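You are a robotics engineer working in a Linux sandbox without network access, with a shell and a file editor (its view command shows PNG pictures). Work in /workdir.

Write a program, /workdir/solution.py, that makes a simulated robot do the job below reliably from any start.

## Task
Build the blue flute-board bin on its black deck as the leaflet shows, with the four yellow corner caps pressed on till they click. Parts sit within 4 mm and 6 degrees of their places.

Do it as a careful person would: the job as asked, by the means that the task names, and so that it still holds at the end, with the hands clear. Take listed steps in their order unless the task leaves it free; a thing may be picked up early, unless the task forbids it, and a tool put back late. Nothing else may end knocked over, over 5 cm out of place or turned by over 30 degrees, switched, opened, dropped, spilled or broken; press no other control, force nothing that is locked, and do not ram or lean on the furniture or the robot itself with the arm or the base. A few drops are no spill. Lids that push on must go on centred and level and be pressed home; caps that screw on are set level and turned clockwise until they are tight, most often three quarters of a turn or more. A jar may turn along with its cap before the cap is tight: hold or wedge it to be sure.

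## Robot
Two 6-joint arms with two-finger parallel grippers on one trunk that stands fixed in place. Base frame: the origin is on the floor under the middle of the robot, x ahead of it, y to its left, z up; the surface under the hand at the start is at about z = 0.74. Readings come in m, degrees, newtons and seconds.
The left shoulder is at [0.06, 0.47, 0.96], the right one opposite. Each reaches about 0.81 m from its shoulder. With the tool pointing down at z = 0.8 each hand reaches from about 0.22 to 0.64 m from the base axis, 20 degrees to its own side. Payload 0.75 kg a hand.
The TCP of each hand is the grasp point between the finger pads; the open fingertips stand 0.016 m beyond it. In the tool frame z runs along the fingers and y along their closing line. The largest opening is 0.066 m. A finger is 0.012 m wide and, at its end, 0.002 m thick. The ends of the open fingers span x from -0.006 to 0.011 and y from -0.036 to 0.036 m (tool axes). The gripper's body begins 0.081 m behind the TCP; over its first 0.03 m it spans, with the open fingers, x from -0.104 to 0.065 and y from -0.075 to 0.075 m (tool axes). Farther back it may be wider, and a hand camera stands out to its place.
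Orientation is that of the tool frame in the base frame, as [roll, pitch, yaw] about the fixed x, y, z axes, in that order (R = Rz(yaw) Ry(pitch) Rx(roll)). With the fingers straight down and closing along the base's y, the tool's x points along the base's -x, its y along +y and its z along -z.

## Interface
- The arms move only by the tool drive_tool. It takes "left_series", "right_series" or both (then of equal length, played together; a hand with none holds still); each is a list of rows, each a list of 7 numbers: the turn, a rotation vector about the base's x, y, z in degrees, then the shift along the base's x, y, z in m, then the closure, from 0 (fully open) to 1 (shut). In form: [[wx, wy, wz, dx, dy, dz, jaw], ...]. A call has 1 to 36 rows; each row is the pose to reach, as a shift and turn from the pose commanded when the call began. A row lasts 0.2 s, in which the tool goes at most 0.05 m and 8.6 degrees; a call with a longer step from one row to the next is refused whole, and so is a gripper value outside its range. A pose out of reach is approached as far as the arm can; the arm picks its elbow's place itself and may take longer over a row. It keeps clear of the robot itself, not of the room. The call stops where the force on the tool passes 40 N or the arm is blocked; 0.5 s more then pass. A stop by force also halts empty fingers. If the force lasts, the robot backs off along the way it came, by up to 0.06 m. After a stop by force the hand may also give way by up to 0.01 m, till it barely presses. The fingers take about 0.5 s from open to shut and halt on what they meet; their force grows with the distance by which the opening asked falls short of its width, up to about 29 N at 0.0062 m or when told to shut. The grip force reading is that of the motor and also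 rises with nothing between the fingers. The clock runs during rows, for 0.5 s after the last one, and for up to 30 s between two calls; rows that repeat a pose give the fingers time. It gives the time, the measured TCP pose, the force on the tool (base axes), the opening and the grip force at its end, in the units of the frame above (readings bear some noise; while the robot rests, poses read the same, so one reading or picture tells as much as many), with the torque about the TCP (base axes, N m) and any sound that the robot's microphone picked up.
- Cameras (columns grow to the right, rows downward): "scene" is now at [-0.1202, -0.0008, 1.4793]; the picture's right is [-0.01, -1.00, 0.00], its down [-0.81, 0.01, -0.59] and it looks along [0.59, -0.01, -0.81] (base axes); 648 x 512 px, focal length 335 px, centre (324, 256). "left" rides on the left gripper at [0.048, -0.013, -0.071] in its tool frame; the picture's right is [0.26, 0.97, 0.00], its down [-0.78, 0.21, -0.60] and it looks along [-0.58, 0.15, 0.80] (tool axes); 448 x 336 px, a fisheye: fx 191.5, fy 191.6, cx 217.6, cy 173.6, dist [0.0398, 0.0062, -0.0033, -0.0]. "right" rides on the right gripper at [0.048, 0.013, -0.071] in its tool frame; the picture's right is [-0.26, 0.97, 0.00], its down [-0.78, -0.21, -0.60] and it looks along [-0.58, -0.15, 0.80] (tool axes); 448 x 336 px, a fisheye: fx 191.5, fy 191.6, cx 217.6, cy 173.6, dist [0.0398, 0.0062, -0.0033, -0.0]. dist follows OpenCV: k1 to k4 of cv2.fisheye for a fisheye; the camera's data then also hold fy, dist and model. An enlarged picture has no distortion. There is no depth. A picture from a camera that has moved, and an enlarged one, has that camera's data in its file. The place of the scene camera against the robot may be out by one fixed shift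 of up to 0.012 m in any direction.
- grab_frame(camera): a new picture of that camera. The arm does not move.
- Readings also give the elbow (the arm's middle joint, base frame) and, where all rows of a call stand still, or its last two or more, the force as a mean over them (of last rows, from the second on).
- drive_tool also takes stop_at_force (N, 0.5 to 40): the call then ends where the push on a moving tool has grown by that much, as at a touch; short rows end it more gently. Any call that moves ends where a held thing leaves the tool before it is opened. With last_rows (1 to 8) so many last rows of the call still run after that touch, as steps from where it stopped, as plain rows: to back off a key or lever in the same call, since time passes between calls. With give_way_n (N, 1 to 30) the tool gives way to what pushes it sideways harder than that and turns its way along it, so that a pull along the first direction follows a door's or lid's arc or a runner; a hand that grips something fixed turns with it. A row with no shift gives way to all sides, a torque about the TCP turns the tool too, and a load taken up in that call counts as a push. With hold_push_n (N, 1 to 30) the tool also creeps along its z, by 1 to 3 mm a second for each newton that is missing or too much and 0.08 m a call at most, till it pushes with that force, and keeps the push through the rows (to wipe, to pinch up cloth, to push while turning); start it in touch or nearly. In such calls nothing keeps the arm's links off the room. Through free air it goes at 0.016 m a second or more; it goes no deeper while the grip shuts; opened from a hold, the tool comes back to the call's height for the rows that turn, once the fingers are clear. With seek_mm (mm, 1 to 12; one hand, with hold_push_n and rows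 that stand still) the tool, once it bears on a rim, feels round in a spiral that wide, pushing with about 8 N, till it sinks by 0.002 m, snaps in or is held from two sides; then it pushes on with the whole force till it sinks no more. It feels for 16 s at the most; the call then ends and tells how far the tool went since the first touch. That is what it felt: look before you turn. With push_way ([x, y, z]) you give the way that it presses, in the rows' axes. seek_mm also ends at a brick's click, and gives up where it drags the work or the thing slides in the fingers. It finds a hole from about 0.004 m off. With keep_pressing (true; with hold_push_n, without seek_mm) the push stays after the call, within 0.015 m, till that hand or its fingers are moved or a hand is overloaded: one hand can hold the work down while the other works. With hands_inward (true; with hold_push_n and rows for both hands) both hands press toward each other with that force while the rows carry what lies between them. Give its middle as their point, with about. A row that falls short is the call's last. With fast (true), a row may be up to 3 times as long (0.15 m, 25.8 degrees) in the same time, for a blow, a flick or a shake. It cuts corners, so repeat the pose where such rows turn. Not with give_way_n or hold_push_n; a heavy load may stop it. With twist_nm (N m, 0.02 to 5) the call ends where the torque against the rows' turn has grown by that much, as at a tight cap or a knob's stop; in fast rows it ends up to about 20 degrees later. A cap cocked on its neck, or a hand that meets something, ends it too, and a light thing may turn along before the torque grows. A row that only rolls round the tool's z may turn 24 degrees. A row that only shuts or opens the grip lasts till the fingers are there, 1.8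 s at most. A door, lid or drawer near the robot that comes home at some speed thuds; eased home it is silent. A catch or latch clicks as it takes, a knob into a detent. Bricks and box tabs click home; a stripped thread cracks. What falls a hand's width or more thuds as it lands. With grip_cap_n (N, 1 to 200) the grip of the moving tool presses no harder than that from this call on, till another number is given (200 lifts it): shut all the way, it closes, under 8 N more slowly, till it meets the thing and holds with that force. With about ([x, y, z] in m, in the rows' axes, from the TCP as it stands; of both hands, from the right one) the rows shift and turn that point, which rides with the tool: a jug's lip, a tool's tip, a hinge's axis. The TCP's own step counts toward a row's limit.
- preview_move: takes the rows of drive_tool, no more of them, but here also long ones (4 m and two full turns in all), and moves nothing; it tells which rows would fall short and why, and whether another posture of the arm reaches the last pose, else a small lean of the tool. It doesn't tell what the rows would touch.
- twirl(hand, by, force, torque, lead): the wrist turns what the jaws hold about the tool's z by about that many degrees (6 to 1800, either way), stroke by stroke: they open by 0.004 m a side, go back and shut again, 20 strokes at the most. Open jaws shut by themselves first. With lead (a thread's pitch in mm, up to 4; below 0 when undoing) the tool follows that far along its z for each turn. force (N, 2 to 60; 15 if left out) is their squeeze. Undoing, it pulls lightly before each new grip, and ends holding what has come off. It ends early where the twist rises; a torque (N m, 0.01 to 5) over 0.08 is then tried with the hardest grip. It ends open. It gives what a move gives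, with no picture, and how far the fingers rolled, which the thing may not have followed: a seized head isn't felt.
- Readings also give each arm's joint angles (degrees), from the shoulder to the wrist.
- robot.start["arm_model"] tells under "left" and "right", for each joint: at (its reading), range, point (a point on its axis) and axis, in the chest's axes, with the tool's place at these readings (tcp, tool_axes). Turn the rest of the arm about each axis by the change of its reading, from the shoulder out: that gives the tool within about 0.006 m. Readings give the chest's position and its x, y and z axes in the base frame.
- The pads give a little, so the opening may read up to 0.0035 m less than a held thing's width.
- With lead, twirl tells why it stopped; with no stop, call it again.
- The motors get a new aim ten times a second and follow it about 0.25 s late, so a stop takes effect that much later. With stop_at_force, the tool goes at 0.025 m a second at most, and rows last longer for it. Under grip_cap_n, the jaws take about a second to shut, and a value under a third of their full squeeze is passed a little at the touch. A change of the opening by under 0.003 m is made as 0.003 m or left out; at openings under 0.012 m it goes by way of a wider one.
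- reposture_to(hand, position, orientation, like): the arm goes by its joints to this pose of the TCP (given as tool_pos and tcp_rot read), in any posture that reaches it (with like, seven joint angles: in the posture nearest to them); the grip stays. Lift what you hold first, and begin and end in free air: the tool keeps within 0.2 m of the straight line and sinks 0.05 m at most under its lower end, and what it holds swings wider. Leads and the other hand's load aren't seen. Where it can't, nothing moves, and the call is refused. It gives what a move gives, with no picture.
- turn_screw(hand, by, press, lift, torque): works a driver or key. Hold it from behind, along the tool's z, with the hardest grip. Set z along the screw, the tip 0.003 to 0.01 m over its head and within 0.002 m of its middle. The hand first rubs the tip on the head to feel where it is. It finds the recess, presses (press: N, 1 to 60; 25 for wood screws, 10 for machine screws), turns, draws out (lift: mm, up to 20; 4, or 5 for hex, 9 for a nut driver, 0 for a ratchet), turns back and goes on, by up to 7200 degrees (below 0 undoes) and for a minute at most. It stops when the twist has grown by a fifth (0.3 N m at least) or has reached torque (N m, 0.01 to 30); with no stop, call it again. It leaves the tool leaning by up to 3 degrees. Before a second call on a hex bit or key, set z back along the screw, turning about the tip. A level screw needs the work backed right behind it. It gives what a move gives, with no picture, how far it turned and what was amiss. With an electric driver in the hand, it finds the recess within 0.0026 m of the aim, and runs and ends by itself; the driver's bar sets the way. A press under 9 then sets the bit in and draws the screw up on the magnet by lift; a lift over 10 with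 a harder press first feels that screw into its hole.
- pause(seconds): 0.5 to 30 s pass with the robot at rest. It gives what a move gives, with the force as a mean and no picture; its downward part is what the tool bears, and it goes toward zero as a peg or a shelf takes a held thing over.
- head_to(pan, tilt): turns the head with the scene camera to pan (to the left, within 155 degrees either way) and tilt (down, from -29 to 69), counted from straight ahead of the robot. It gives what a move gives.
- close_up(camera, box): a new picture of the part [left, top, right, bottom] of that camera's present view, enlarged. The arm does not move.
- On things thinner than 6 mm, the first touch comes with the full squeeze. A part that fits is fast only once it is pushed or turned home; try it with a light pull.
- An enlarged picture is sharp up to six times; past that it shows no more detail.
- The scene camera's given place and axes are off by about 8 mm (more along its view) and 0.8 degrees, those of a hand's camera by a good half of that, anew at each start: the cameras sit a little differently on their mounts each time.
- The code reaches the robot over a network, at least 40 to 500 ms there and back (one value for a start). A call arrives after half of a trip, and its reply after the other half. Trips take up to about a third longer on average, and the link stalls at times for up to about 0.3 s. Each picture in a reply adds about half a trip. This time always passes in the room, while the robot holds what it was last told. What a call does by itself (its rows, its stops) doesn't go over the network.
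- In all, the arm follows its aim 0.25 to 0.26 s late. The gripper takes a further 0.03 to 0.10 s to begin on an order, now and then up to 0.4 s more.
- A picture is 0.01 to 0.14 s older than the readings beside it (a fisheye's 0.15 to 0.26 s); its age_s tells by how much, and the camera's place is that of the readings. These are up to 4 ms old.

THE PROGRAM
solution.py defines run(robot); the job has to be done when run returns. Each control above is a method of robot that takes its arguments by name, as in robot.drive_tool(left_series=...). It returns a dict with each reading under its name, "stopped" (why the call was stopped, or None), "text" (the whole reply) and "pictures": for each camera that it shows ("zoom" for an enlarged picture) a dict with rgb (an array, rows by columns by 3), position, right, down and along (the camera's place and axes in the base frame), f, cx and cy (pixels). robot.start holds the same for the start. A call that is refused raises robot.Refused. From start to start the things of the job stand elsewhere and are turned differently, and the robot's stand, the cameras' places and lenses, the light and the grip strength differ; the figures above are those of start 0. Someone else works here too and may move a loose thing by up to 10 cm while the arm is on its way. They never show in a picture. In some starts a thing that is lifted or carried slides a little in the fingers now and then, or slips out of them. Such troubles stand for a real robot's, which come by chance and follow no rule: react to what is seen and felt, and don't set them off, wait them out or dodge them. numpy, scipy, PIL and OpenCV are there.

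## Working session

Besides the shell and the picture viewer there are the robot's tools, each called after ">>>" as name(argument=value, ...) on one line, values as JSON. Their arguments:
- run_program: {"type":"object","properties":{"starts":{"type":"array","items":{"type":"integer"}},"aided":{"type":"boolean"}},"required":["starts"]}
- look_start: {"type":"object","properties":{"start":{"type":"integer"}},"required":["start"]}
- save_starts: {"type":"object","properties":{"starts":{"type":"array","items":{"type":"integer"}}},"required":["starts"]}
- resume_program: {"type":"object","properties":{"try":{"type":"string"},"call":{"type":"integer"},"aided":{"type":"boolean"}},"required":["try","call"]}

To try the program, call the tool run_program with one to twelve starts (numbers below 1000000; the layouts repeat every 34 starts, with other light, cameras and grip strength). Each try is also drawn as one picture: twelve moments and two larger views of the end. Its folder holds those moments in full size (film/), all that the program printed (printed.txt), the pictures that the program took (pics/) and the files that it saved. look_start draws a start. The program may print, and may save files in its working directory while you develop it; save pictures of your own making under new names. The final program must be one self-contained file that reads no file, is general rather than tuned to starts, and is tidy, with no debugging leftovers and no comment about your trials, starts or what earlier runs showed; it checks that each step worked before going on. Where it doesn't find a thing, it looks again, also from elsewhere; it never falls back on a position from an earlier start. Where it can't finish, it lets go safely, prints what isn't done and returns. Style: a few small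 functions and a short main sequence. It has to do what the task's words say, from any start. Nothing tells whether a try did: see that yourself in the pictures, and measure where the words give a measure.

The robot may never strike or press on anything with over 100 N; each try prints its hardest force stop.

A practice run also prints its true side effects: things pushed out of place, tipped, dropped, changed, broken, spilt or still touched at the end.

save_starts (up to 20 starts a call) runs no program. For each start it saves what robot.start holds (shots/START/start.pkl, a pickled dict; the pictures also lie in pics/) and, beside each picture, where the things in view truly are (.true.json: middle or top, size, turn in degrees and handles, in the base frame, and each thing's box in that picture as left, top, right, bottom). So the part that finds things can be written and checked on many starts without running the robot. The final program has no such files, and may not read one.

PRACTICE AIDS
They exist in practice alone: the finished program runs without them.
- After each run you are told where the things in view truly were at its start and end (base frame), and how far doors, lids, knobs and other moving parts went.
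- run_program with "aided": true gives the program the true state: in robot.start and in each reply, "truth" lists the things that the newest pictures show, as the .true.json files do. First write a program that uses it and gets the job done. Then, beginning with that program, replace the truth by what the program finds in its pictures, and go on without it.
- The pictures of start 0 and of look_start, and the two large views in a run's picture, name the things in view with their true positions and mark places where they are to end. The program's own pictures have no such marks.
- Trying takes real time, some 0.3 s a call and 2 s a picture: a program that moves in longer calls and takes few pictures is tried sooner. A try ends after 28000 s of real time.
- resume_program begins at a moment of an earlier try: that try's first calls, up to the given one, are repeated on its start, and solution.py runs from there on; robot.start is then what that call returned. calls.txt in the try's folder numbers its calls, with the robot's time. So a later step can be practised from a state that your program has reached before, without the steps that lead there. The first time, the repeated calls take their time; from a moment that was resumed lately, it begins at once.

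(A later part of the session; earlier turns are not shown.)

```bash
cd /workdir; cat src/c_arms.py src/d_parts.py
```

```text
# ---------------------------------------------------------------- arms

UPPER_ARM, FOREARM, HAND = 305.8, 300.0, 199.7
SAG = np.array([0, -1.52, -0.38, 0, -0.05, 0])
FRICTION = np.array([0.14, 1.22, 0.32, 0.18, 0.23, 0.18])
STIFFNESS = np.array([5.2, 5.2, 5.2, 2, 2, 2])  # N m for each degree
STRETCH = 597.0  # from shoulder to wrist
OPENING, CEILING = 66.0, TABLE + 150


def grip_pose(towards=0.0, lean=0.0):
    """Fingers down with the camera behind them as seen along the heading `towards`, leaning ahead by `lean`."""
    return spin(z=towards) @ spin(y=180 - lean)


class Arm:
    def __init__(self, rig, side):
        self.rig, self.side = rig, side
        self.shoulder = 1000 * (np.array(rig.reply['chest position']) + rig.reply['arm_model'][side]['point'][1])
        self.error, self.closure = np.eye(4), 0.0
        self.learnt, self.command, self.anchored = np.zeros((2, 6)), None, False
        self.hand = Body(side + ' hand', GRIPPER, 'black')
        self.grip = Body('grip', parent=self.hand)
        self.fingers = [Body('finger', shape, 'finger', parent=self.hand) for shape in FINGERS]
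        self.links = [Body('link', LINK, 'black'), Body('link', LINK, 'black')]
        self.update(rig.reply)
        self.camera = Camera(side, rig.reply['pictures'][side], self.hand)
        self.solids = [*self.links, self.hand, *self.fingers, Body('camera', HAND_CAMERA, 'black', parent=self.camera)]

    def update(self, reply):
        turn = Rotation.from_euler('xyz', reply[self.side + '_tcp_rot'], degrees=True).as_rotvec(degrees=True)
        self.reading = pose(1000 * np.array(reply[self.side + '_tool_pos']), turn)
        self.joints = self.inverse(self.reading)
        self.opening = 1000 * reply[self.side + '_opening']
        self.force = np.array(reply[self.side + '_ft_force'])
        self.hand.local = self.corrected(self.reading, self.error)
        for finger, side in zip(self.fingers, (1, -1)):
            finger.local = shift(y=side * self.opening / 2)
        self.links[0].local, self.links[1].local = self.forward(self.joints)[:2]

    def forward(self, q):
        """Poses of the upper arm, the forearm and the tool."""
        turns = spin(y=q * [0, 1, 1, 0, 1, 0], z=q * [1, 0, 0, 1, 0, 1])
        upper = placed(turns[0] @ turns[1], self.shoulder)
        fore = placed(upper @ turns[2], apply(upper, (0, 0, UPPER_ARM)))
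        wrist = placed(fore @ turns[3] @ turns[4] @ turns[5], apply(fore, (0, 0, FOREARM)))
        return upper, fore, placed(wrist, apply(wrist, (0, 0, HAND)))

    def wrist(self, T):
        return T[..., :3, 3] - HAND * T[..., :3, 2] - self.shoulder

    def inverse(self, T):
        wrist = self.wrist(T)
        span = norm(wrist, axis=-1)
        bend = arccos((span ** 2 - UPPER_ARM ** 2 - FOREARM ** 2) / (2 * UPPER_ARM * FOREARM))
        rise = arccos(wrist[..., 2] / span) - arccos((span ** 2 + UPPER_ARM ** 2 - FOREARM ** 2) / (2 * UPPER_ARM * span))
        R = spin(y=-rise - bend) @ spin(z=-heading(wrist)) @ T
        return stack(heading(wrist), rise, bend, heading(R[..., 2]), arccos(R[..., 2, 2]), heading(R[..., 2, :2] * [-1, 1]))

    def own_axes(self, T):
        return pose(T[..., :3, 3], stack(0, 0, heading(T[..., :3, 3] - self.shoulder)))

    def corrected(self, T, error):
        """Applies an error of the readings, which is kept in axes that turn with the arm."""
        axes = self.own_axes(T)
        return axes @ error @ inv(axes) @ T

    def learn(self):
        """Takes the hand's fitted pose as the truth behind the present reading."""
        axes = self.own_axes(self.reading)
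        self.error = inv(axes) @ self.hand.local @ inv(self.reading) @ axes

    def joints_for(self, T):
        """Joint angles that put the hand at T, leaning it where the arm is too short."""
        aim = self.corrected(T, inv(self.error))
        aim = aim @ inv(self.corrected(aim, self.error)) @ T
        out = aim[:3, 3] - self.shoulder
        lean = arccos(aim[:3, 2] @ unit(out)) - arccos((out @ out + HAND ** 2 - STRETCH ** 2) / (2 * HAND * norm(out)))
        return self.inverse(placed(pose(turn=unit(np.cross(aim[:3, 2], out)) * max(lean, 0)) @ aim, aim[:3, 3]))

    def line(self, T, speed):
        """Joint angles, row by row, that take the tool straight to T."""
        start, end = self.joints, self.joints_for(T)
        steps = [self.forward(q)[2] for q in np.linspace(start, end, 9)]
        a, b = steps[0][:3, 3], steps[-1][:3, 3]
        turn = 8 * max(norm(turn_between(A, B)) for A, B in zip(steps, steps[1:]))
        count = int(max(norm(b - a) / speed, turn / min(6.5, speed / 2))) + 1
        return [self.inverse(placed(self.forward(start + (end - start) * t)[2], a + (b - a) * t))
                for t in np.linspace(0, 1, count + 1)[1:]]

    def clear(self, T):
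        """T, raised so that the hand and what it holds pass over everything."""
        points = apply(T @ inv(self.hand.T), corners_of(*self.solids[2:], *self.rig.on(self.grip)))
        return shift(z=max(0, CEILING - points[:, 2].min())) @ T

    def swing(self, T):
        """Joint angles, row by row, that turn evenly to T; the shoulder lifts where the hand would dip."""
        end = self.joints_for(T)
        path = np.linspace(self.joints, end, int(norm((end - self.joints) * [2, 2, 1.5, 1, 1, 1]) / 9) + 2)[1:]
        for q in path:
            tool = self.corrected(self.forward(q)[2], self.error)
            q[1] -= np.degrees((self.clear(tool) - tool)[2, 3] / norm(tool[:3, 3] - self.shoulder))
        return path

    def trail(self, q, way):
        """By how much each joint stays behind its command as it turns that way."""
        weight = np.ones(6)
        weight[1] = (UPPER_ARM * np.sin(np.radians(q[1])) + FOREARM * np.sin(np.radians(q[1] + q[2]))) / 500
        return (SAG + way * FRICTION) * weight + self.learnt[0] + way * self.learnt[1]

    def play(self, commands, free=False):
        """Commands one set of joint angles after the other; tells whether all were played."""
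        for first in range(0, len(commands), 30):
            poses = [self.forward(q)[2] for q in commands[first:first + 30]]
            rows = [[*turn_between(self.command, T), *(T - self.command)[:3, 3] / 1000, self.closure] for T in poses]
            reply = self.rig.drive(**{self.side + '_series': rows + rows[-1:]}, fast=True)
            self.command = poses[-1]
            if reply['stopped'] or 'out of reach' in reply['text']:
                self.command, self.anchored = self.forward(self.joints + SAG)[2], False
                if reply['stopped'] and (free or 'left the tool' in reply['text']):
                    raise Trouble(f'the {self.side} arm has stopped: {reply["stopped"]}')
                return False
        return True

    def follow(self, path, free=True):
        """Leads each joint along the path by what it trails; in `free` air it learns how much that is."""
        self.learnt *= self.anchored * np.exp(-norm((self.forward(path[-1])[2] - self.reading)[:3, 3]) / 300)
        lead, last, way, commands = self.inverse(self.command) - self.joints, self.joints, np.zeros(6), []
        for q in path:
            moving = abs(q - last) > 0.04
            way, last = np.where(moving, np.sign(q - last), way), np.where(moving, q, last)
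            commands.append(q + np.where(way, self.trail(q, way), lead))
        if self.play(commands, free) and free:
            self.learnt = np.clip(self.learnt + (path[-1] - self.joints) * [0.35 * abs(way), 0.25 * way], -1, 1)
        if free and norm((self.forward(path[-1])[2] - self.reading)[:3, 3]) > 40:
            raise Trouble(f'the {self.side} arm is held up')

    def move(self, T, speed=40, free=True):
        self.follow(self.line(T, speed), free)

    def press(self, force):
        """Pushes straight down with that force through the joints' springs, then eases off."""
        heights = np.array([self.forward(self.joints + step)[2][2, 3] for step in np.eye(7, 6) / 10])
        levers = np.degrees(heights[6] - heights[:6]) / 100
        lead, slack = self.inverse(self.command) - self.joints, self.joints + self.trail(self.joints, np.clip(levers * 20, -1, 1))
        if self.play([slack + part * force * levers / STIFFNESS for part in (0.2, 0.4, 0.6, 0.8, 1, 1)]):
            self.play([self.joints + lead])

    def anchor(self):
        """Commands the present pose outright, which is needed at the start and after a stop."""
        if not self.anchored:
            self.command = self.forward(self.joints + SAG)[2]
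            angles = Rotation.from_matrix(self.command[:3, :3]).as_euler('xyz', degrees=True)
            self.rig.take(self.rig.robot.reposture_to(
                hand=self.side, position=list(self.command[:3, 3] / 1000), orientation=list(angles)))
            self.anchored = True

    def settle(self, T, within=1.5, tries=4):
        """Moves to T and corrects till the tool is that near it."""
        for _ in range(tries):
            self.move(T, 15)
            if norm(self.hand.T[:3, 3] - T[:3, 3]) < within and norm(turn_between(self.hand.T, T)) < 1:
                break

    def open_to(self, width):
        self.closure = float(np.clip(1 - width / OPENING, 0, 1))
        self.rig.drive(**{self.side + '_series': [[0, 0, 0, 0, 0, 0, self.closure]] * 2})


class Rig:
    """The robot with its cameras, and the things it knows of."""

    def __init__(self, robot):
        self.robot, self.reply, self.things = robot, robot.start, []
        self.floor, self.room, self.clicked, self.failed = None, None, False, []
        self.platform = Body('platform', PLATFORM, 'black')
        self.scene = Camera('scene', robot.start['pictures']['scene'])
        self.arms = self.left, self.right = Arm(self, 'left'), Arm(self, 'right')

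    def take(self, reply):
        self.reply, self.clicked = reply, self.clicked or any(sound in reply['text'] for sound in ('click', 'snap'))
        for arm in self.arms:
            arm.update(reply)
        return reply

    def drive(self, **arguments):
        return self.take(self.robot.drive_tool(**arguments))

    def all(self, kind):
        return [thing for thing in self.things if thing.kind.proper is kind]

    def seated(self, kind):
        return [part for part in self.all(kind) if part.seat is not None]

    @property
    def deck(self):
        return self.all(DECK)[0]

    def holder(self, thing):
        return next((arm for arm in self.arms if thing.parent is arm.grip), None)

    def on(self, base):
        """The things that ride on the base, after the base itself."""
        return sorted((thing for thing in self.things if thing.rides_on(base)), key=lambda thing: thing is not base)

    def loose(self):
        return [thing for thing in self.things if thing.kind.holds and not thing.parent]

    def solids(self):
        return [*self.things, self.platform, *self.left.solids, *self.right.solids]

    def picture(self, camera, points=None, margin=12):
        """A new picture: the whole view, or an enlargement round the points."""
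        if points is None:
            return Picture(camera, self.robot.grab_frame(camera=camera.name)['pictures'][camera.name])
        size = camera.first.size
        pixels = np.clip(camera.first.project(points), 0, size)
        shape = size / size[0] if camera is self.scene else np.ones(2)
        half = shape * np.clip(((np.ptp(pixels, axis=0) / 2 + margin) / shape).max(), size[0] / 12, size[1] / 2 - 1)
        middle = np.clip((pixels.min(0) + pixels.max(0)) / 2, half, size - half)
        corners = [int(v) for v in (*(middle - half), *(middle + half))]
        return Picture(camera, self.robot.close_up(camera=camera.name, box=corners)['pictures']['zoom'])

    def fit(self, pictures, bodies, free, reach=0):
        matches = fit(pictures, bodies, free, self.solids(), reach)
        self.accept({})
        return matches

    def accept(self, poses):
        """Gives the bodies these poses, and learns from the hands' poses how far their readings are out."""
        for body, local in poses.items():
            body.local = local
        for arm in self.arms:
            arm.learn()



# ---------------------------------------------------------------- the parts

def grasps(heights, headings, leans, offsets=(0,), aside=0):
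    """Poses of the tool on a part, each with what it costs: the first height, lean and offset are best."""
    return [(spin(z=towards) @ shift(offset, aside, height) @ grip_pose(0, lean),
             abs(height - heights[0]) / 8 + abs(lean - leans[0]) / 15 + abs(offset - offsets[0]) / 30)
            for height, towards, lean, offset in itertools.product(heights, headings, leans, offsets)]


def pinches(*arguments):
    """Grasps that place the very ends of the fingers, for a part that is low or narrow."""
    return [(shift(z=3 * abs(grasp[2, 0])) @ grasp @ shift(-2.5, 0, -10), cost) for grasp, cost in grasps(*arguments)]


class Kind:
    """A kind of thing. `width` is what the jaws close on, `holds` are for carrying it and `handles` for dragging
    the deck by it, `gates` are the heights over its seat where it enters something, and `twins` how many of its turns are alike."""

    def __init__(self, name, shape, colour, width=0.0, holds=(), handles=(), gates=(), twins=1, tilts=(0,)):
        self.name, self.shape, self.colour, self.width = name, shape, colour, width
        self.holds, self.handles, self.gates, self.tilts = holds, handles, gates, tilts
        self.twins = spin(z=np.arange(twins) * 360 / twins)
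        self.foot = shape.corners[shape.corners[:, 2] < 1]
        self.proper, self.rest = self, np.eye(4)

    def fallen(self, rest, shaper, width, holds, twins):
        """This kind as it lies after a fall; `rest` is the part's own pose in the axes of the table under it."""
        kind = Kind(self.name, shaper(rest), self.colour, width, holds, gates=self.gates, twins=twins, tilts=self.tilts)
        kind.proper, kind.rest = self, rest
        return kind


ALONG, ACROSS, TILTS = (0, 180), (90, 270), (0, 6, -6, 12, -12, 18, -18, 26, -26)
SILLS = [grasp for side in (1, -1) for grasp in grasps([27], ALONG, (10, 30, 45), (-50,), 70 * side)
         + grasps([27], ACROSS, (10, 30, 45), (-25,), 100 * side)]
DECK = Kind('deck', deck_shape(), 'black', 7.7, handles=SILLS, twins=2)
STAND = Kind('stand', Shape([box((-110, 110), (-30, 30), (0, 24))]), 'brown')
RACK = Kind('rack', rack_shape(), 'brown')
POST = Kind('post', post_shape(), 'grey', 20, pinches([81, 97], ALONG + ACROSS, (10, 0, 20, 30, 45, 60, 70)),
            pinches([88], ALONG + ACROSS, (10, 40)), gates=[23])
LONG_WALL = Kind('long wall', wall_shape(189, 87), 'blue', 4, grasps([72], ALONG, (10, 0, 20, 30), (0, -20, -40)),
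                 grasps([81], ALONG, (10, 30), (-35,)), gates=[90], twins=2, tilts=TILTS)
SHORT_WALL = Kind('short wall', wall_shape(129, 89.5), 'blue', 4, grasps([84], ALONG, (10, 0, 20, 30), (0, -15)),
                  grasps([84], ALONG, (10, 30), (-10,)), gates=[90], twins=2, tilts=TILTS)
DIVIDER = Kind('divider', SHORT_WALL.shape, 'blue', 4, SHORT_WALL.holds, gates=[110, 22], twins=2, tilts=TILTS)
CHANNEL = Kind('channel', channel_shape(), 'grey', 12,
               pinches([9], ALONG, (10, 0, 20, 30, 40, -15), (-10, 10, -35)), gates=[16], twins=2, tilts=TILTS)
CAP = Kind('cap', cap_shape(), 'yellow', 30,
           pinches([9], range(0, 360, 30), (10, 0, 20, 30, 40, 48, -12, -25)), gates=[9], twins=12)
ON_BACK, ON_SIDE = shift(z=16) @ spin(x=180), shift(0, 8, 6) @ spin(x=90)
OFF_CENTRE = pinches([9], ALONG, (20, 10, 30, 40), (-40,))
CHANNEL_ON_BACK = CHANNEL.fallen(ON_BACK, channel_shape, 12, OFF_CENTRE, 2)
CHANNEL_ON_SIDE = CHANNEL.fallen(ON_SIDE, channel_shape, 16, OFF_CENTRE, 1)
CAP_ON_BACK = CAP.fallen(ON_BACK, cap_shape, 30, CAP.holds, 12)
POSTURES = {CHANNEL: [(CHANNEL, 0), (CHANNEL_ON_BACK, 0), (CHANNEL_ON_SIDE, 0), (CHANNEL_ON_SIDE, 180)],
            CAP: [(CAP, 0), (CAP_ON_BACK, 0)]}

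CORNERS = shift([-100, 100, 100, -100], [-70, -70, 70, 70]) @ spin(z=[0, 90, 180, 270])
STEPS = [(POST, CORNERS @ shift(z=5.9)),
         (LONG_WALL, shift(0, [-70, 70], 28)),
         (SHORT_WALL, shift([-100, 100], 0, 28) @ spin(z=90)),
         (DIVIDER, shift([0], 0, 5.9) @ spin(z=90)),
         (CHANNEL, shift(0, [-70, 70], 102)),
         (CAP, CORNERS @ shift(z=117.9))]
LOADS = {STAND: [(POST, shift(x, 0, 6)) for x in (-82.5, -27.5, 27.5, 82.5)],
         RACK: list(zip([DIVIDER, SHORT_WALL, SHORT_WALL, LONG_WALL, LONG_WALL], shift(0, range(-100, 101, 50), 8)))}
COUNTS = {RACK: 1, DECK: 1, STAND: 1, CAP: 4, CHANNEL: 2}


class Thing(Body):
    def __init__(self, kind, local=None, parent=None):
        super().__init__(kind.name, kind.shape, kind.colour, local, parent)
        self.kind, self.seat = kind, None

    def become(self, kind, local):
        self.kind, self.shape, self.local = kind, kind.shape, local


def corners_of(*bodies):
    return np.vstack([apply(body.T, body.shape.corners) for body in bodies])
```

```bash
cd /workdir; cat src/e_maps.py src/f_survey.py src/g_planning.py
```

```text
# ---------------------------------------------------------------- maps of the table

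CELL, MAP_CORNER, MAP_SHAPE = 2.0, np.array([60, -700]), (720, 480)  # rows run along y, columns along x


def cells(points):
    return np.int32((points[..., :2] - MAP_CORNER) / CELL + 0.5)


def read(chart, points):
    column, row = np.moveaxis(cells(points), -1, 0)
    return chart[row.clip(0, MAP_SHAPE[0] - 1), column.clip(0, MAP_SHAPE[1] - 1)]


def spread(poses, points):
    """The points as they lie under each of the poses."""
    return points @ np.swapaxes(poses[..., :3, :3], -1, -2) + poses[..., None, :3, 3]


def grown(chart, by):
    size = 2 * int(by / CELL) + 1
    return cv2.dilate(chart.astype(np.float32), cv2.getStructuringElement(cv2.MORPH_ELLIPSE, (size, size)))


def distances(mask):
    return CELL * cv2.distanceTransform(np.uint8(~mask), cv2.DIST_L2, 5).clip(0, 500)


def relief(things):
    """How high the things stand over each cell, with a margin round them."""
    heights = np.zeros(MAP_SHAPE, np.float32)
    for piece in sorted((apply(t.T, piece) for t in things for piece in t.shape.pieces), key=lambda p: p[:, 2].max()):
        cv2.fillConvexPoly(heights, cv2.convexHull(cells(piece)), piece[:, 2].max() - TABLE)
    return grown(heights, 4)


# ---------------------------------------------------------------- finding things

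COLOURS = 'table', 'black', 'grey', 'blue', 'yellow', 'brown'
MAP_POINTS = stack(*np.meshgrid(*(a + CELL * np.arange(n) for a, n in zip(MAP_CORNER, MAP_SHAPE[::-1]))), TABLE)
SCENE_DOUBT, LYING_DOUBT = (8, 8, 12, 0.8, 0.8, 0.8), (4, 4, 0.3, 0.1, 0.1, 2)
STORED_DOUBTS = {STAND: (1.5, 1, 0.3, 0.7, 0.7, 2), RACK: (1.5, 0.7, 0.3, 3, 0.4, 1)}
FOUND = 0.4


class TopView:
    """The colours in some pictures of one camera, laid out on the map of the table."""

    def __init__(self, pictures):
        self.eye = pictures[0].camera.T[:3, 3]
        rgb, self.unseen = np.zeros((*MAP_SHAPE, 3)), np.ones(MAP_SHAPE, bool)
        for picture in pictures:
            pixels = picture.project(MAP_POINTS)
            shown = picture.shows(pixels)
            rgb[shown], self.unseen[shown] = sample(picture.rgb, pixels)[shown] * picture.camera.gains, False
        self.masks = colour_masks(rgb)

    def paint(self, bodies, whole=True):
        """Where the bodies appear, each with the number of its colour."""
        labels = np.zeros(MAP_SHAPE, np.uint8)
        for body in sorted(bodies, key=lambda b: (b.parent is not None, -norm(b.T[:3, 3] - self.eye))):
            T, number = body.T, COLOURS.index(body.colour) if body.colour in COLOURS else 1
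            for piece in body.shape.pieces if whole else body.shape.coloured:
                rays = apply(T, piece) - self.eye
                spots = self.eye + rays * (TABLE - self.eye[2]) / np.minimum(rays[:, 2:], -10)
                if rays[:, 2].mean() < -20:
                    cv2.fillConvexPoly(labels, cv2.convexHull(cells(spots)), number)
        return labels

    def evidence(self, others):
        """For each colour, what a cell counts inside a thing's outline; for the table's, what it counts round it."""
        unknown = self.unseen | (grown(self.paint(others), 2) > 0)
        inside = [np.where(unknown, 0.25, self.masks[colour]) for colour in COLOURS[1:]]
        return np.float32([np.where(unknown, -0.15, self.masks['table'] - 1), *inside])

    def match(self, evidence, group, T, reach):
        """The best score of a group, whose first member carries the rest, within reach of T, and where that is."""
        before, group[0].local = group[0].local, T
        labels, group[0].local = self.paint(group, whole=False), before
        outline = cv2.dilate(labels, np.ones((9, 9)))
        x, y, width, height = cv2.boundingRect(outline)
        labels, outline = (a[y:y + height, x:x + width] for a in (labels, outline))
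        steps, scores, inside = int(reach / CELL), np.zeros((1, 1), np.float32), np.count_nonzero(labels)
        ring = np.count_nonzero(outline) - inside
        for number in np.unique(labels[outline > 0]):
            weight = 1 / inside if number else np.clip(1 / inside, 0.5 / ring, 1.4 / ring)
            window = cv2.getRectSubPix(evidence[number], (width + 2 * steps, height + 2 * steps),
                                       (x + (width - 1) / 2, y + (height - 1) / 2))
            scores = scores + weight * cv2.matchTemplate(window, np.float32((outline > 0) & (labels == number)), cv2.TM_CCORR)
        _, score, _, where = cv2.minMaxLoc(scores)
        return score, shift(*(np.array(where) - steps) * CELL * 0.95) @ T

    def search(self, evidence, group, places, reach):
        """The best match of a group within reach of the places; of turns that look alike, the nearest to its own."""
        half = 180 / len(group[0].kind.twins)
        yaws = heading(group[0].T[:3, 0]) + np.arange(-half, half, 8)
        found = [self.match(evidence, group, on_table(x, y, yaw), reach) for x, y, _ in places for yaw in yaws]
        for step in (3, 1):
            best = sorted(found, key=lambda match: -match[0])[:step]
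            found = [self.match(evidence, group, T @ spin(z=k * step), 10 * step) for _, T in best for k in range(-2, 3)]
        return max(found, key=lambda match: match[0], default=(0, None))


def doubts(rig, things):
    free = [thing for thing in things if thing.parent is not rig.deck and not rig.holder(thing)]
    return {thing: STORED_DOUBTS[thing.parent.kind] if thing.parent else LYING_DOUBT for thing in free}


def follow_moves(rig, view):
    """Finds the things that have been moved."""
    for thing in [thing for thing in rig.things if not thing.parent]:
        group = rig.on(thing)
        evidence = view.evidence([solid for solid in rig.solids() if solid not in group])
        here = view.match(evidence, group, thing.T, 2)[0]
        score, T = view.search(evidence, group, [thing.T[:3, 3]], 130)
        if score > max(FOUND, here + 0.06):
            thing.local = T


def missing(rig):
    return [kind for kind, count in COUNTS.items() for _ in range(count - len(rig.all(kind)))]


def find_missing(rig, view, kinds=COUNTS):
    """Adds what the view shows of the things that are not known."""
    for kind in kinds:
        while kind in missing(rig):
            first, evidence = Thing(kind), view.evidence(rig.solids())
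            group = [first, *(Thing(part, place, first) for part, place in LOADS.get(kind, ()))]
            reach = 90 if kind in LOADS else 310
            places = box(np.arange(170 + reach, 790, 2 * reach), np.arange(reach - 620, 700, 2 * reach), (0,))
            likely = read(distances(evidence[COLOURS.index(kind.colour)] > 0.8), places) < 1.5 * reach
            score, first.local = view.search(evidence, group, places[likely], reach)
            if score < FOUND:
                break
            rig.things += group


def chart_room(rig, view):
    """Maps the free top of the table, and what rises round it: the robot's platform, the leaflet and the room's walls."""
    top = np.uint8((view.masks['table'] > 0.3) | (grown(view.paint(rig.things), 8) > 0))
    top = cv2.morphologyEx(cv2.morphologyEx(top, cv2.MORPH_CLOSE, np.ones((7, 7))), cv2.MORPH_OPEN, np.ones((21, 21)))
    labels = cv2.connectedComponents(top)[1]
    rig.floor = labels == read(labels, rig.deck.T[:3, 3])
    front = MAP_POINTS[0, int(np.median(rig.floor[200:-200].argmax(1))), 0]
    rig.platform.local = shift(np.clip(0.85 * (front - 209), -25, 25))
    behind = distances(rig.floor | (MAP_POINTS[..., 0] < 620))
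    beside = (grown(rig.floor, 20).max(1, keepdims=True) == 0) & (MAP_POINTS[..., 0] > 380)
    rig.room = np.max([3 * behind, np.float32(600) * beside, relief([rig.platform])], 0)


def groove_darkness(rig, picture, T):
    """How much darker than its flanks a groove on the +x side of a post at T would be; a little if it is hidden."""
    marks = np.vstack([box((7, 8.5), (-1, 0, 1), (112.1,)), box((10.1,), (0,), range(60, 110, 10))])
    rows = np.stack([apply(T, marks + [0, y, 0]) for y in (0, 5.5, -5.5)])
    seen = ~hidden_by(rig.solids(), picture.camera.T[:3, 3], rows.reshape(-1, 3)).reshape(3, -1).any(0)
    groove, *flanks = sample(picture.tones, picture.project(rows)).mean(2)
    return np.mean([*(1 - groove / np.minimum(*flanks))[seen], 0.08])


def orient_posts(rig, picture, posts):
    """Turns each post's model so that its grooves lie on the two darkest sides; tells whether any had to be turned."""
    first, tried = {post: post.local for post in posts}, {post: [] for post in posts}
    for angle in (0, 90, 180, 270):
        rig.accept({post: first[post] @ spin(z=angle) for post in posts})
        rig.fit([picture], posts, doubts(rig, posts))
        for post in posts:
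            tried[post].append((sum(groove_darkness(rig, picture, post.T @ spin(z=a)) for a in (0, 90)), angle, post.local))
    best = {post: max(tried[post]) for post in posts}
    rig.accept({post: best[post][2] for post in posts})
    return any(angle for _, angle, _ in best.values())


def find_posture(rig, part):
    """Finds which way up a small part lies; in doubt it is taken to be upright."""
    picture, here, tried = rig.picture(rig.scene, corners_of(part), 10), part.local, []
    for (kind, turn), aside in itertools.product(POSTURES[part.kind.proper], box((0, -12, 12), (0, -8, 8), (0,))):
        part.become(kind, here @ pose(aside, (0, 0, turn)))
        hits, count = rig.fit([picture], [part], {part: LYING_DOUBT})[part]
        tried.append((2 * hits - count * (0.9 if kind is kind.proper else 1), -len(tried), kind, part.local))
    part.become(*max(tried)[2:])


def place_scene_camera(rig, pictures):
    """Corrects the scene camera's pose by the large things, whose sizes are known, and maps the table."""
    find_missing(rig, TopView(pictures), (RACK, DECK, STAND))
    if len(rig.things) < 12:
        raise Trouble('the deck, the stand or the rack is not to be seen')
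    for reach in (10, 0):
        rig.fit(pictures, rig.things, {rig.scene: SCENE_DOUBT, **doubts(rig, rig.things)}, reach)
    view = TopView(pictures)
    chart_room(rig, view)
    find_missing(rig, view)
    chart_room(rig, view)


def survey(rig):
    """Brings all that is known of the table up to date from the scene camera."""
    pictures = [rig.picture(rig.scene, box((200, 800), (y - 210, y + 210), (TABLE,)), 0) for y in (-400, 0, 400)]
    if rig.floor is None:
        place_scene_camera(rig, pictures)
    view, known = TopView(pictures), list(rig.things)
    follow_moves(rig, view)
    find_missing(rig, view)
    for part in [part for part in rig.loose() if part not in known]:
        find_posture(rig, part)
    lying = [thing for thing in rig.things if not rig.holder(thing)]
    rig.fit(pictures, lying, doubts(rig, lying), 6)
    posts = [post for post in rig.all(POST) if post.parent in rig.all(STAND)]
    if posts:
        orient_posts(rig, rig.picture(rig.scene, corners_of(*posts), 4), posts)


# ---------------------------------------------------------------- planning

FINGER_SKIN = FINGERS[0].skin(10)
GRIPPER_SKIN = np.vstack([GRIPPER.skin(14) * [1.08, 1.04, 1] + [0, 0, 4], box((36, 50, 68), (-28, -10, 10, 28), (-63, -95))])
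GRIP_COST = 3.0
Way = namedtuple('Way', 'arm part grasp seat cost tilt', defaults=[0])


def gripper_skin(kind):
    """Points on the gripper as it is opened for that kind of part."""
    finger = FINGER_SKIN + [0, kind.width / 2 + 10, 0]
    return np.float32(np.vstack([finger, finger * [1, -1, 1], GRIPPER_SKIN]))


def has_room(poses, kind, heights):
    """Whether the gripper stays above the relief at each pose."""
    points = spread(np.float32(poses), gripper_skin(kind))
    return (points[..., 2] - TABLE > read(heights, points)).all(-1)


def strain(arm, poses, exact=False):
    """What each pose costs the arm; infinite where it is out of reach. `exact` work needs a bent elbow and wrist."""
    costs, near = np.full(len(poses), np.inf), norm(arm.wrist(poses), axis=1) < 640
    if near.any():
        aims = arm.corrected(poses[near], inv(arm.error))
        span, (_, rise, _, roll, pitch, twist) = norm(arm.wrist(aims), axis=1), abs(arm.inverse(aims)).T
        cost = (1 + 3 * exact) * (2 * ramp(span, 555, 595) ** 2 + ramp(pitch, 40, 18) ** 2 + 2 * ramp(rise, 74, 80) ** 2)
        cost += ramp(span, 390, 250) + ramp(roll, 45, 110) + 2 * ramp(twist, 80, 150)
        fine = (span > 160) & (span < 595) & (rise < 80) & (pitch > 18) & (pitch < 118) & (roll < 110) & (twist < 150)
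        costs[near] = np.where(fine, cost, np.inf)
    return costs


def surroundings(rig, *without):
    """The relief of all that is not on the deck."""
    return np.maximum(rig.room, relief(t for t in rig.things if not (t.rides_on(rig.deck) or rig.holder(t) or t in without)))


def tilted(grasp, angle, height):
    """A grasp, tilted sideways about the line along the part at that height and raised as much as a fingertip dips."""
    return shift(z=height + np.abs(angle) / 4) @ spin(x=angle) @ shift(z=-height) @ grasp


def grudge(arm, grasp):
    """An extra cost for a grasp that has just led to trouble."""
    return 2 * sum(way.arm is arm and way.grasp is grasp for way in arm.rig.failed)


def picks(rig, part):
    """The arms and grasps that can take a part, the deck aside; each with the tilt sideways that suits it best."""
    if rig.holder(part):
        return [Way(rig.holder(part), part, inv(part.T) @ rig.holder(part).hand.T, None, 0)]
    kind, heights, found = part.kind, surroundings(rig, part), []
    for arm, (grasp, cost) in itertools.product(rig.arms, kind.holds):
        poses = part.T @ tilted(grasp, kind.tilts, grasp[2, 3])
        costs = np.where(has_room(poses, kind, heights), cost + strain(arm, poses) + np.abs(kind.tilts) / 4, np.inf)
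        if costs.min() < np.inf:
            found.append(Way(arm, part, grasp, None, costs.min() + grudge(arm, grasp), kind.tilts[costs.argmin()]))
    return found


def ways_to(rig, kind, seats):
    """All ways to take a part of that kind and set it in one of the seats."""
    parts = [t for t in rig.all(kind) if t.seat is None]
    parts = [t for t in parts if rig.holder(t)] or [t for t in parts if t.parent is rig.deck] or parts
    places, built = np.concatenate([seat @ kind.twins for seat in seats]), relief(rig.on(rig.deck))
    return [way._replace(seat=seat) for part in parts for way in picks(rig, part)
            for seat in places[has_room(rig.deck.T @ places @ way.grasp, kind, built)]]


def costs_with(ways, decks):
    """What each way costs with the deck at each of the poses."""
    known = {}
    for way in ways:
        tool = way.seat @ shift(z=way.part.kind.gates[0]) @ way.grasp
        key = way.arm, (tool.round(2) + 0.0).tobytes()
        if key not in known:
            known[key] = np.float32(strain(way.arm, decks @ tool, exact=True))
        yield way.cost + known[key]


def best_way(rig, ways, deck, margin=0):
    """The cheapest way that has room both at the part and at its seat with the deck at that pose, and its cost."""
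    costs = np.ravel(list(costs_with(ways, deck[None])))
    built, around = grown(relief(rig.on(rig.deck)), margin), grown(surroundings(rig), margin)
    for k in np.argsort(costs)[:np.isfinite(costs).sum()]:
        way = ways[k]
        if (has_room(deck @ way.seat @ way.grasp, way.part.kind, around)
                and has_room(rig.deck.T @ inv(deck) @ way.part.T @ way.grasp, way.part.kind, built)):
            return way, costs[k]
    return None, np.inf


def gaps(poses, points, mask):
    """How far the points stay from the mask under each pose."""
    chart = distances(mask)
    return np.concatenate([read(chart, spread(some, points)).min(1) for some in np.array_split(poses, 20)])


def footprint(kind):
    low, high = kind.shape.corners.min(0), kind.shape.corners.max(0)
    return box(*(np.linspace(low[k], high[k], int((high - low)[k] / 22) + 2) for k in (0, 1)), (0,))


def deck_poses(rig):
    """The deck's present pose and all others that have room, with a price for coming near other things."""
    own, points = relief([rig.deck]) > 0, footprint(DECK)
    fixed = relief(rig.on(*rig.all(STAND)) + rig.on(*rig.all(RACK))) > 0
    barred = fixed | (grown(rig.floor | own, 16) == 0) | (rig.room > 0)
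    poses = on_table(*box(range(210, 700, 18), range(-400, 450, 18), range(0, 360, 9)).T)
    poses = poses[read(distances(barred), poses[:, :3, 3]) > 85]
    poses = np.concatenate([[rig.deck.T], poses[gaps(poses, points, barred) > 7]])
    to_fixed, to_loose = gaps(poses, points, barred), gaps(poses, points, relief(rig.loose()) > 0)
    return poses, 1.5 * ramp(to_fixed, 30, 5) + ramp(to_loose, 30, 5) + 6 * (to_loose < 5)


def handles(rig):
    """The ways to take hold of the deck, by a sill or by a part that is in it."""
    found = []
    for part in rig.on(rig.deck):
        heights = relief(t for t in rig.on(rig.deck) if t is not part)
        for grasp, cost in part.kind.handles:
            tool = part.T @ grasp
            if has_room(tool, part.kind, heights) and read(heights, tool[:3, 3]) < tool[2, 3] - TABLE:
                found += [Way(arm, part, grasp, inv(rig.deck.T) @ part.T, cost + 2 * grudge(arm, grasp))
                          for arm in rig.arms if not rig.on(arm.grip)]
    return found


def drag_graph(rig, poses, prices, holds):
    """Nodes are the deck's poses, first at rest and then once for each handle; links take hold, drag or let go."""
    count, around, links = len(poses), surroundings(rig), []
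    marks = np.hstack([poses[:, :2, 3], 120 * poses[:, :2, 0]])
    pairs = cKDTree(marks).query_pairs(28, output_type='ndarray')
    a, b = np.vstack([pairs, pairs[:, ::-1]]).T
    lengths = norm(marks[a] - marks[b], axis=1) / 200
    for k, way in enumerate(holds, 1):
        tools = poses @ way.seat @ way.grasp
        costs = strain(way.arm, tools)
        for some in np.array_split(np.flatnonzero(np.isfinite(costs)), 10):
            costs[some[~has_room(tools[some], way.part.kind, around)]] = np.inf
        fine = np.isfinite(costs)
        nodes, steps = np.flatnonzero(fine), fine[a] & fine[b]
        links += [(GRIP_COST + (way.cost + costs[nodes]) / 2, nodes, k * count + nodes),
                  (0.01 + prices[nodes], k * count + nodes, nodes),
                  (lengths[steps] * (1 + 3 * prices + costs)[b[steps]], k * count + a[steps], k * count + b[steps])]
    weights, sources, targets = (np.concatenate(column) for column in zip(*links))
    return csr_matrix((weights, (sources, targets)), shape=[count * (len(holds) + 1)] * 2)


def best_drag(rig, ways):
    """The handle and path of the first drag toward the best pose for the open seats; none if the deck is there."""
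    (poses, prices), holds = deck_poses(rig), handles(rig)
    efforts, before = dijkstra(drag_graph(rig, poses, prices, holds), indices=0, return_predecessors=True)
    goals = np.flatnonzero(np.isfinite(efforts[:len(poses)]))
    goals = goals[::len(goals) // 2500 + 1]
    by_seat = {}
    for way, costs in zip(ways, costs_with(ways, poses[goals])):
        key = tuple(way.seat[:3, 3].round())
        by_seat[key] = np.minimum(by_seat.get(key, np.inf), costs)
    costs = np.array(list(by_seat.values()))
    totals = efforts[goals] + costs.min(0) + np.minimum(costs - np.nan_to_num(costs.min(0)), GRIP_COST).sum(0)
    for node in goals[np.argsort(totals)[:min(300, np.isfinite(totals).sum())]]:
        if best_way(rig, ways, poses[node], 10 * (node > 0))[0]:
            trail = []
            while node > 0:
                trail, node = [divmod(node, len(poses))] + trail, before[node]
            first = list(itertools.takewhile(lambda step: step[0], trail))
            return (holds[first[0][0] - 1], poses[[step[1] for step in first]]) if first else (None, None)
    raise Trouble('the deck cannot be brought within reach')


def way_aside(rig, part, path):
    """A way to lay a small part down well away from the deck's path and from all other things."""
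    busy = (surroundings(rig, part) > 0) | ~rig.floor
    busy[tuple(cells(spread(path, footprint(DECK))).reshape(-1, 2).T[::-1])] = True
    spots = on_table(*box(range(220, 700, 20), range(-640, 660, 20), range(0, 360, 30)).T)
    room = gaps(spots, footprint(part.kind), busy)
    spots, prices = spots[room > 15], (4 * ramp(room, 60, 15) + 4 * ramp(abs(spots[:, 1, 3]), 450, 100))[room > 15]
    built, around = relief(rig.on(rig.deck)), np.maximum(surroundings(rig, part), relief(rig.on(rig.deck)))
    for way in sorted(picks(rig, part), key=lambda way: way.cost):
        costs = prices + strain(way.arm, spots @ way.grasp)
        for spot in spots[np.argsort(costs)[:min(50, np.isfinite(costs).sum())]]:
            if has_room(part.T @ way.grasp, part.kind, built) and has_room(spot @ way.grasp, part.kind, around):
                return way._replace(seat=spot)
    return None


def way_across(giver, part):
    """The other hand's grasp on a fallen part that one hand holds, and the part's pose in the air for it."""
    kind, taker = part.kind.proper, giver.rig.arms[giver is giver.rig.left]
    held = inv(part.T @ part.kind.rest) @ giver.hand.T
    towards, lean, twist = box(range(-135, 136, 15), range(30, 91, 12), range(-120, 121, 15)).T
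    places = box((380, 440, 500), (-60, 0, 60), (1030, 1080))
    tools = (pose(places)[:, None] @ grip_pose(towards, lean) @ spin(z=twist)).reshape(-1, 4, 4)

    def effort(arm, poses):
        """The camera should face the deck, to keep its bearings."""
        eyes = poses @ arm.camera.local
        aside = arccos((unit(arm.rig.deck.T[:3, 3] - eyes[:, :3, 3]) * eyes[:, :3, 2]).sum(1))
        return strain(arm, poses, exact=True) + 6 * ramp(aside, 20, 80)

    own = effort(giver, tools)
    airs, own = tools[own < 6] @ inv(held), own[own < 6]
    other, ways = cKDTree(apply(held, gripper_skin(part.kind))), []
    for grasp, cost in kind.holds:
        gap = other.query(spread(shift(z=range(0, 61, 15)) @ grasp, gripper_skin(kind)))[0].min()
        if gap > 12:
            costs = own + cost + 3 * ramp(gap, 35, 12) + grudge(taker, grasp) + effort(taker, airs @ grasp)
            costs += strain(taker, airs @ shift(z=80) @ grasp)
            ways.append(Way(taker, part, grasp, airs[costs.argmin()], costs.min()))
    if not any(way.cost < np.inf for way in ways):
        raise Trouble(f'the {part.name} cannot be turned over')
    return min(ways, key=lambda way: way.cost)


def in_the_way(rig, path):
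    """The small parts that the deck would push on its path."""
    points = spread(path, footprint(DECK))
    return [part for part in rig.loose() if read(relief([part]), points).any()]
```

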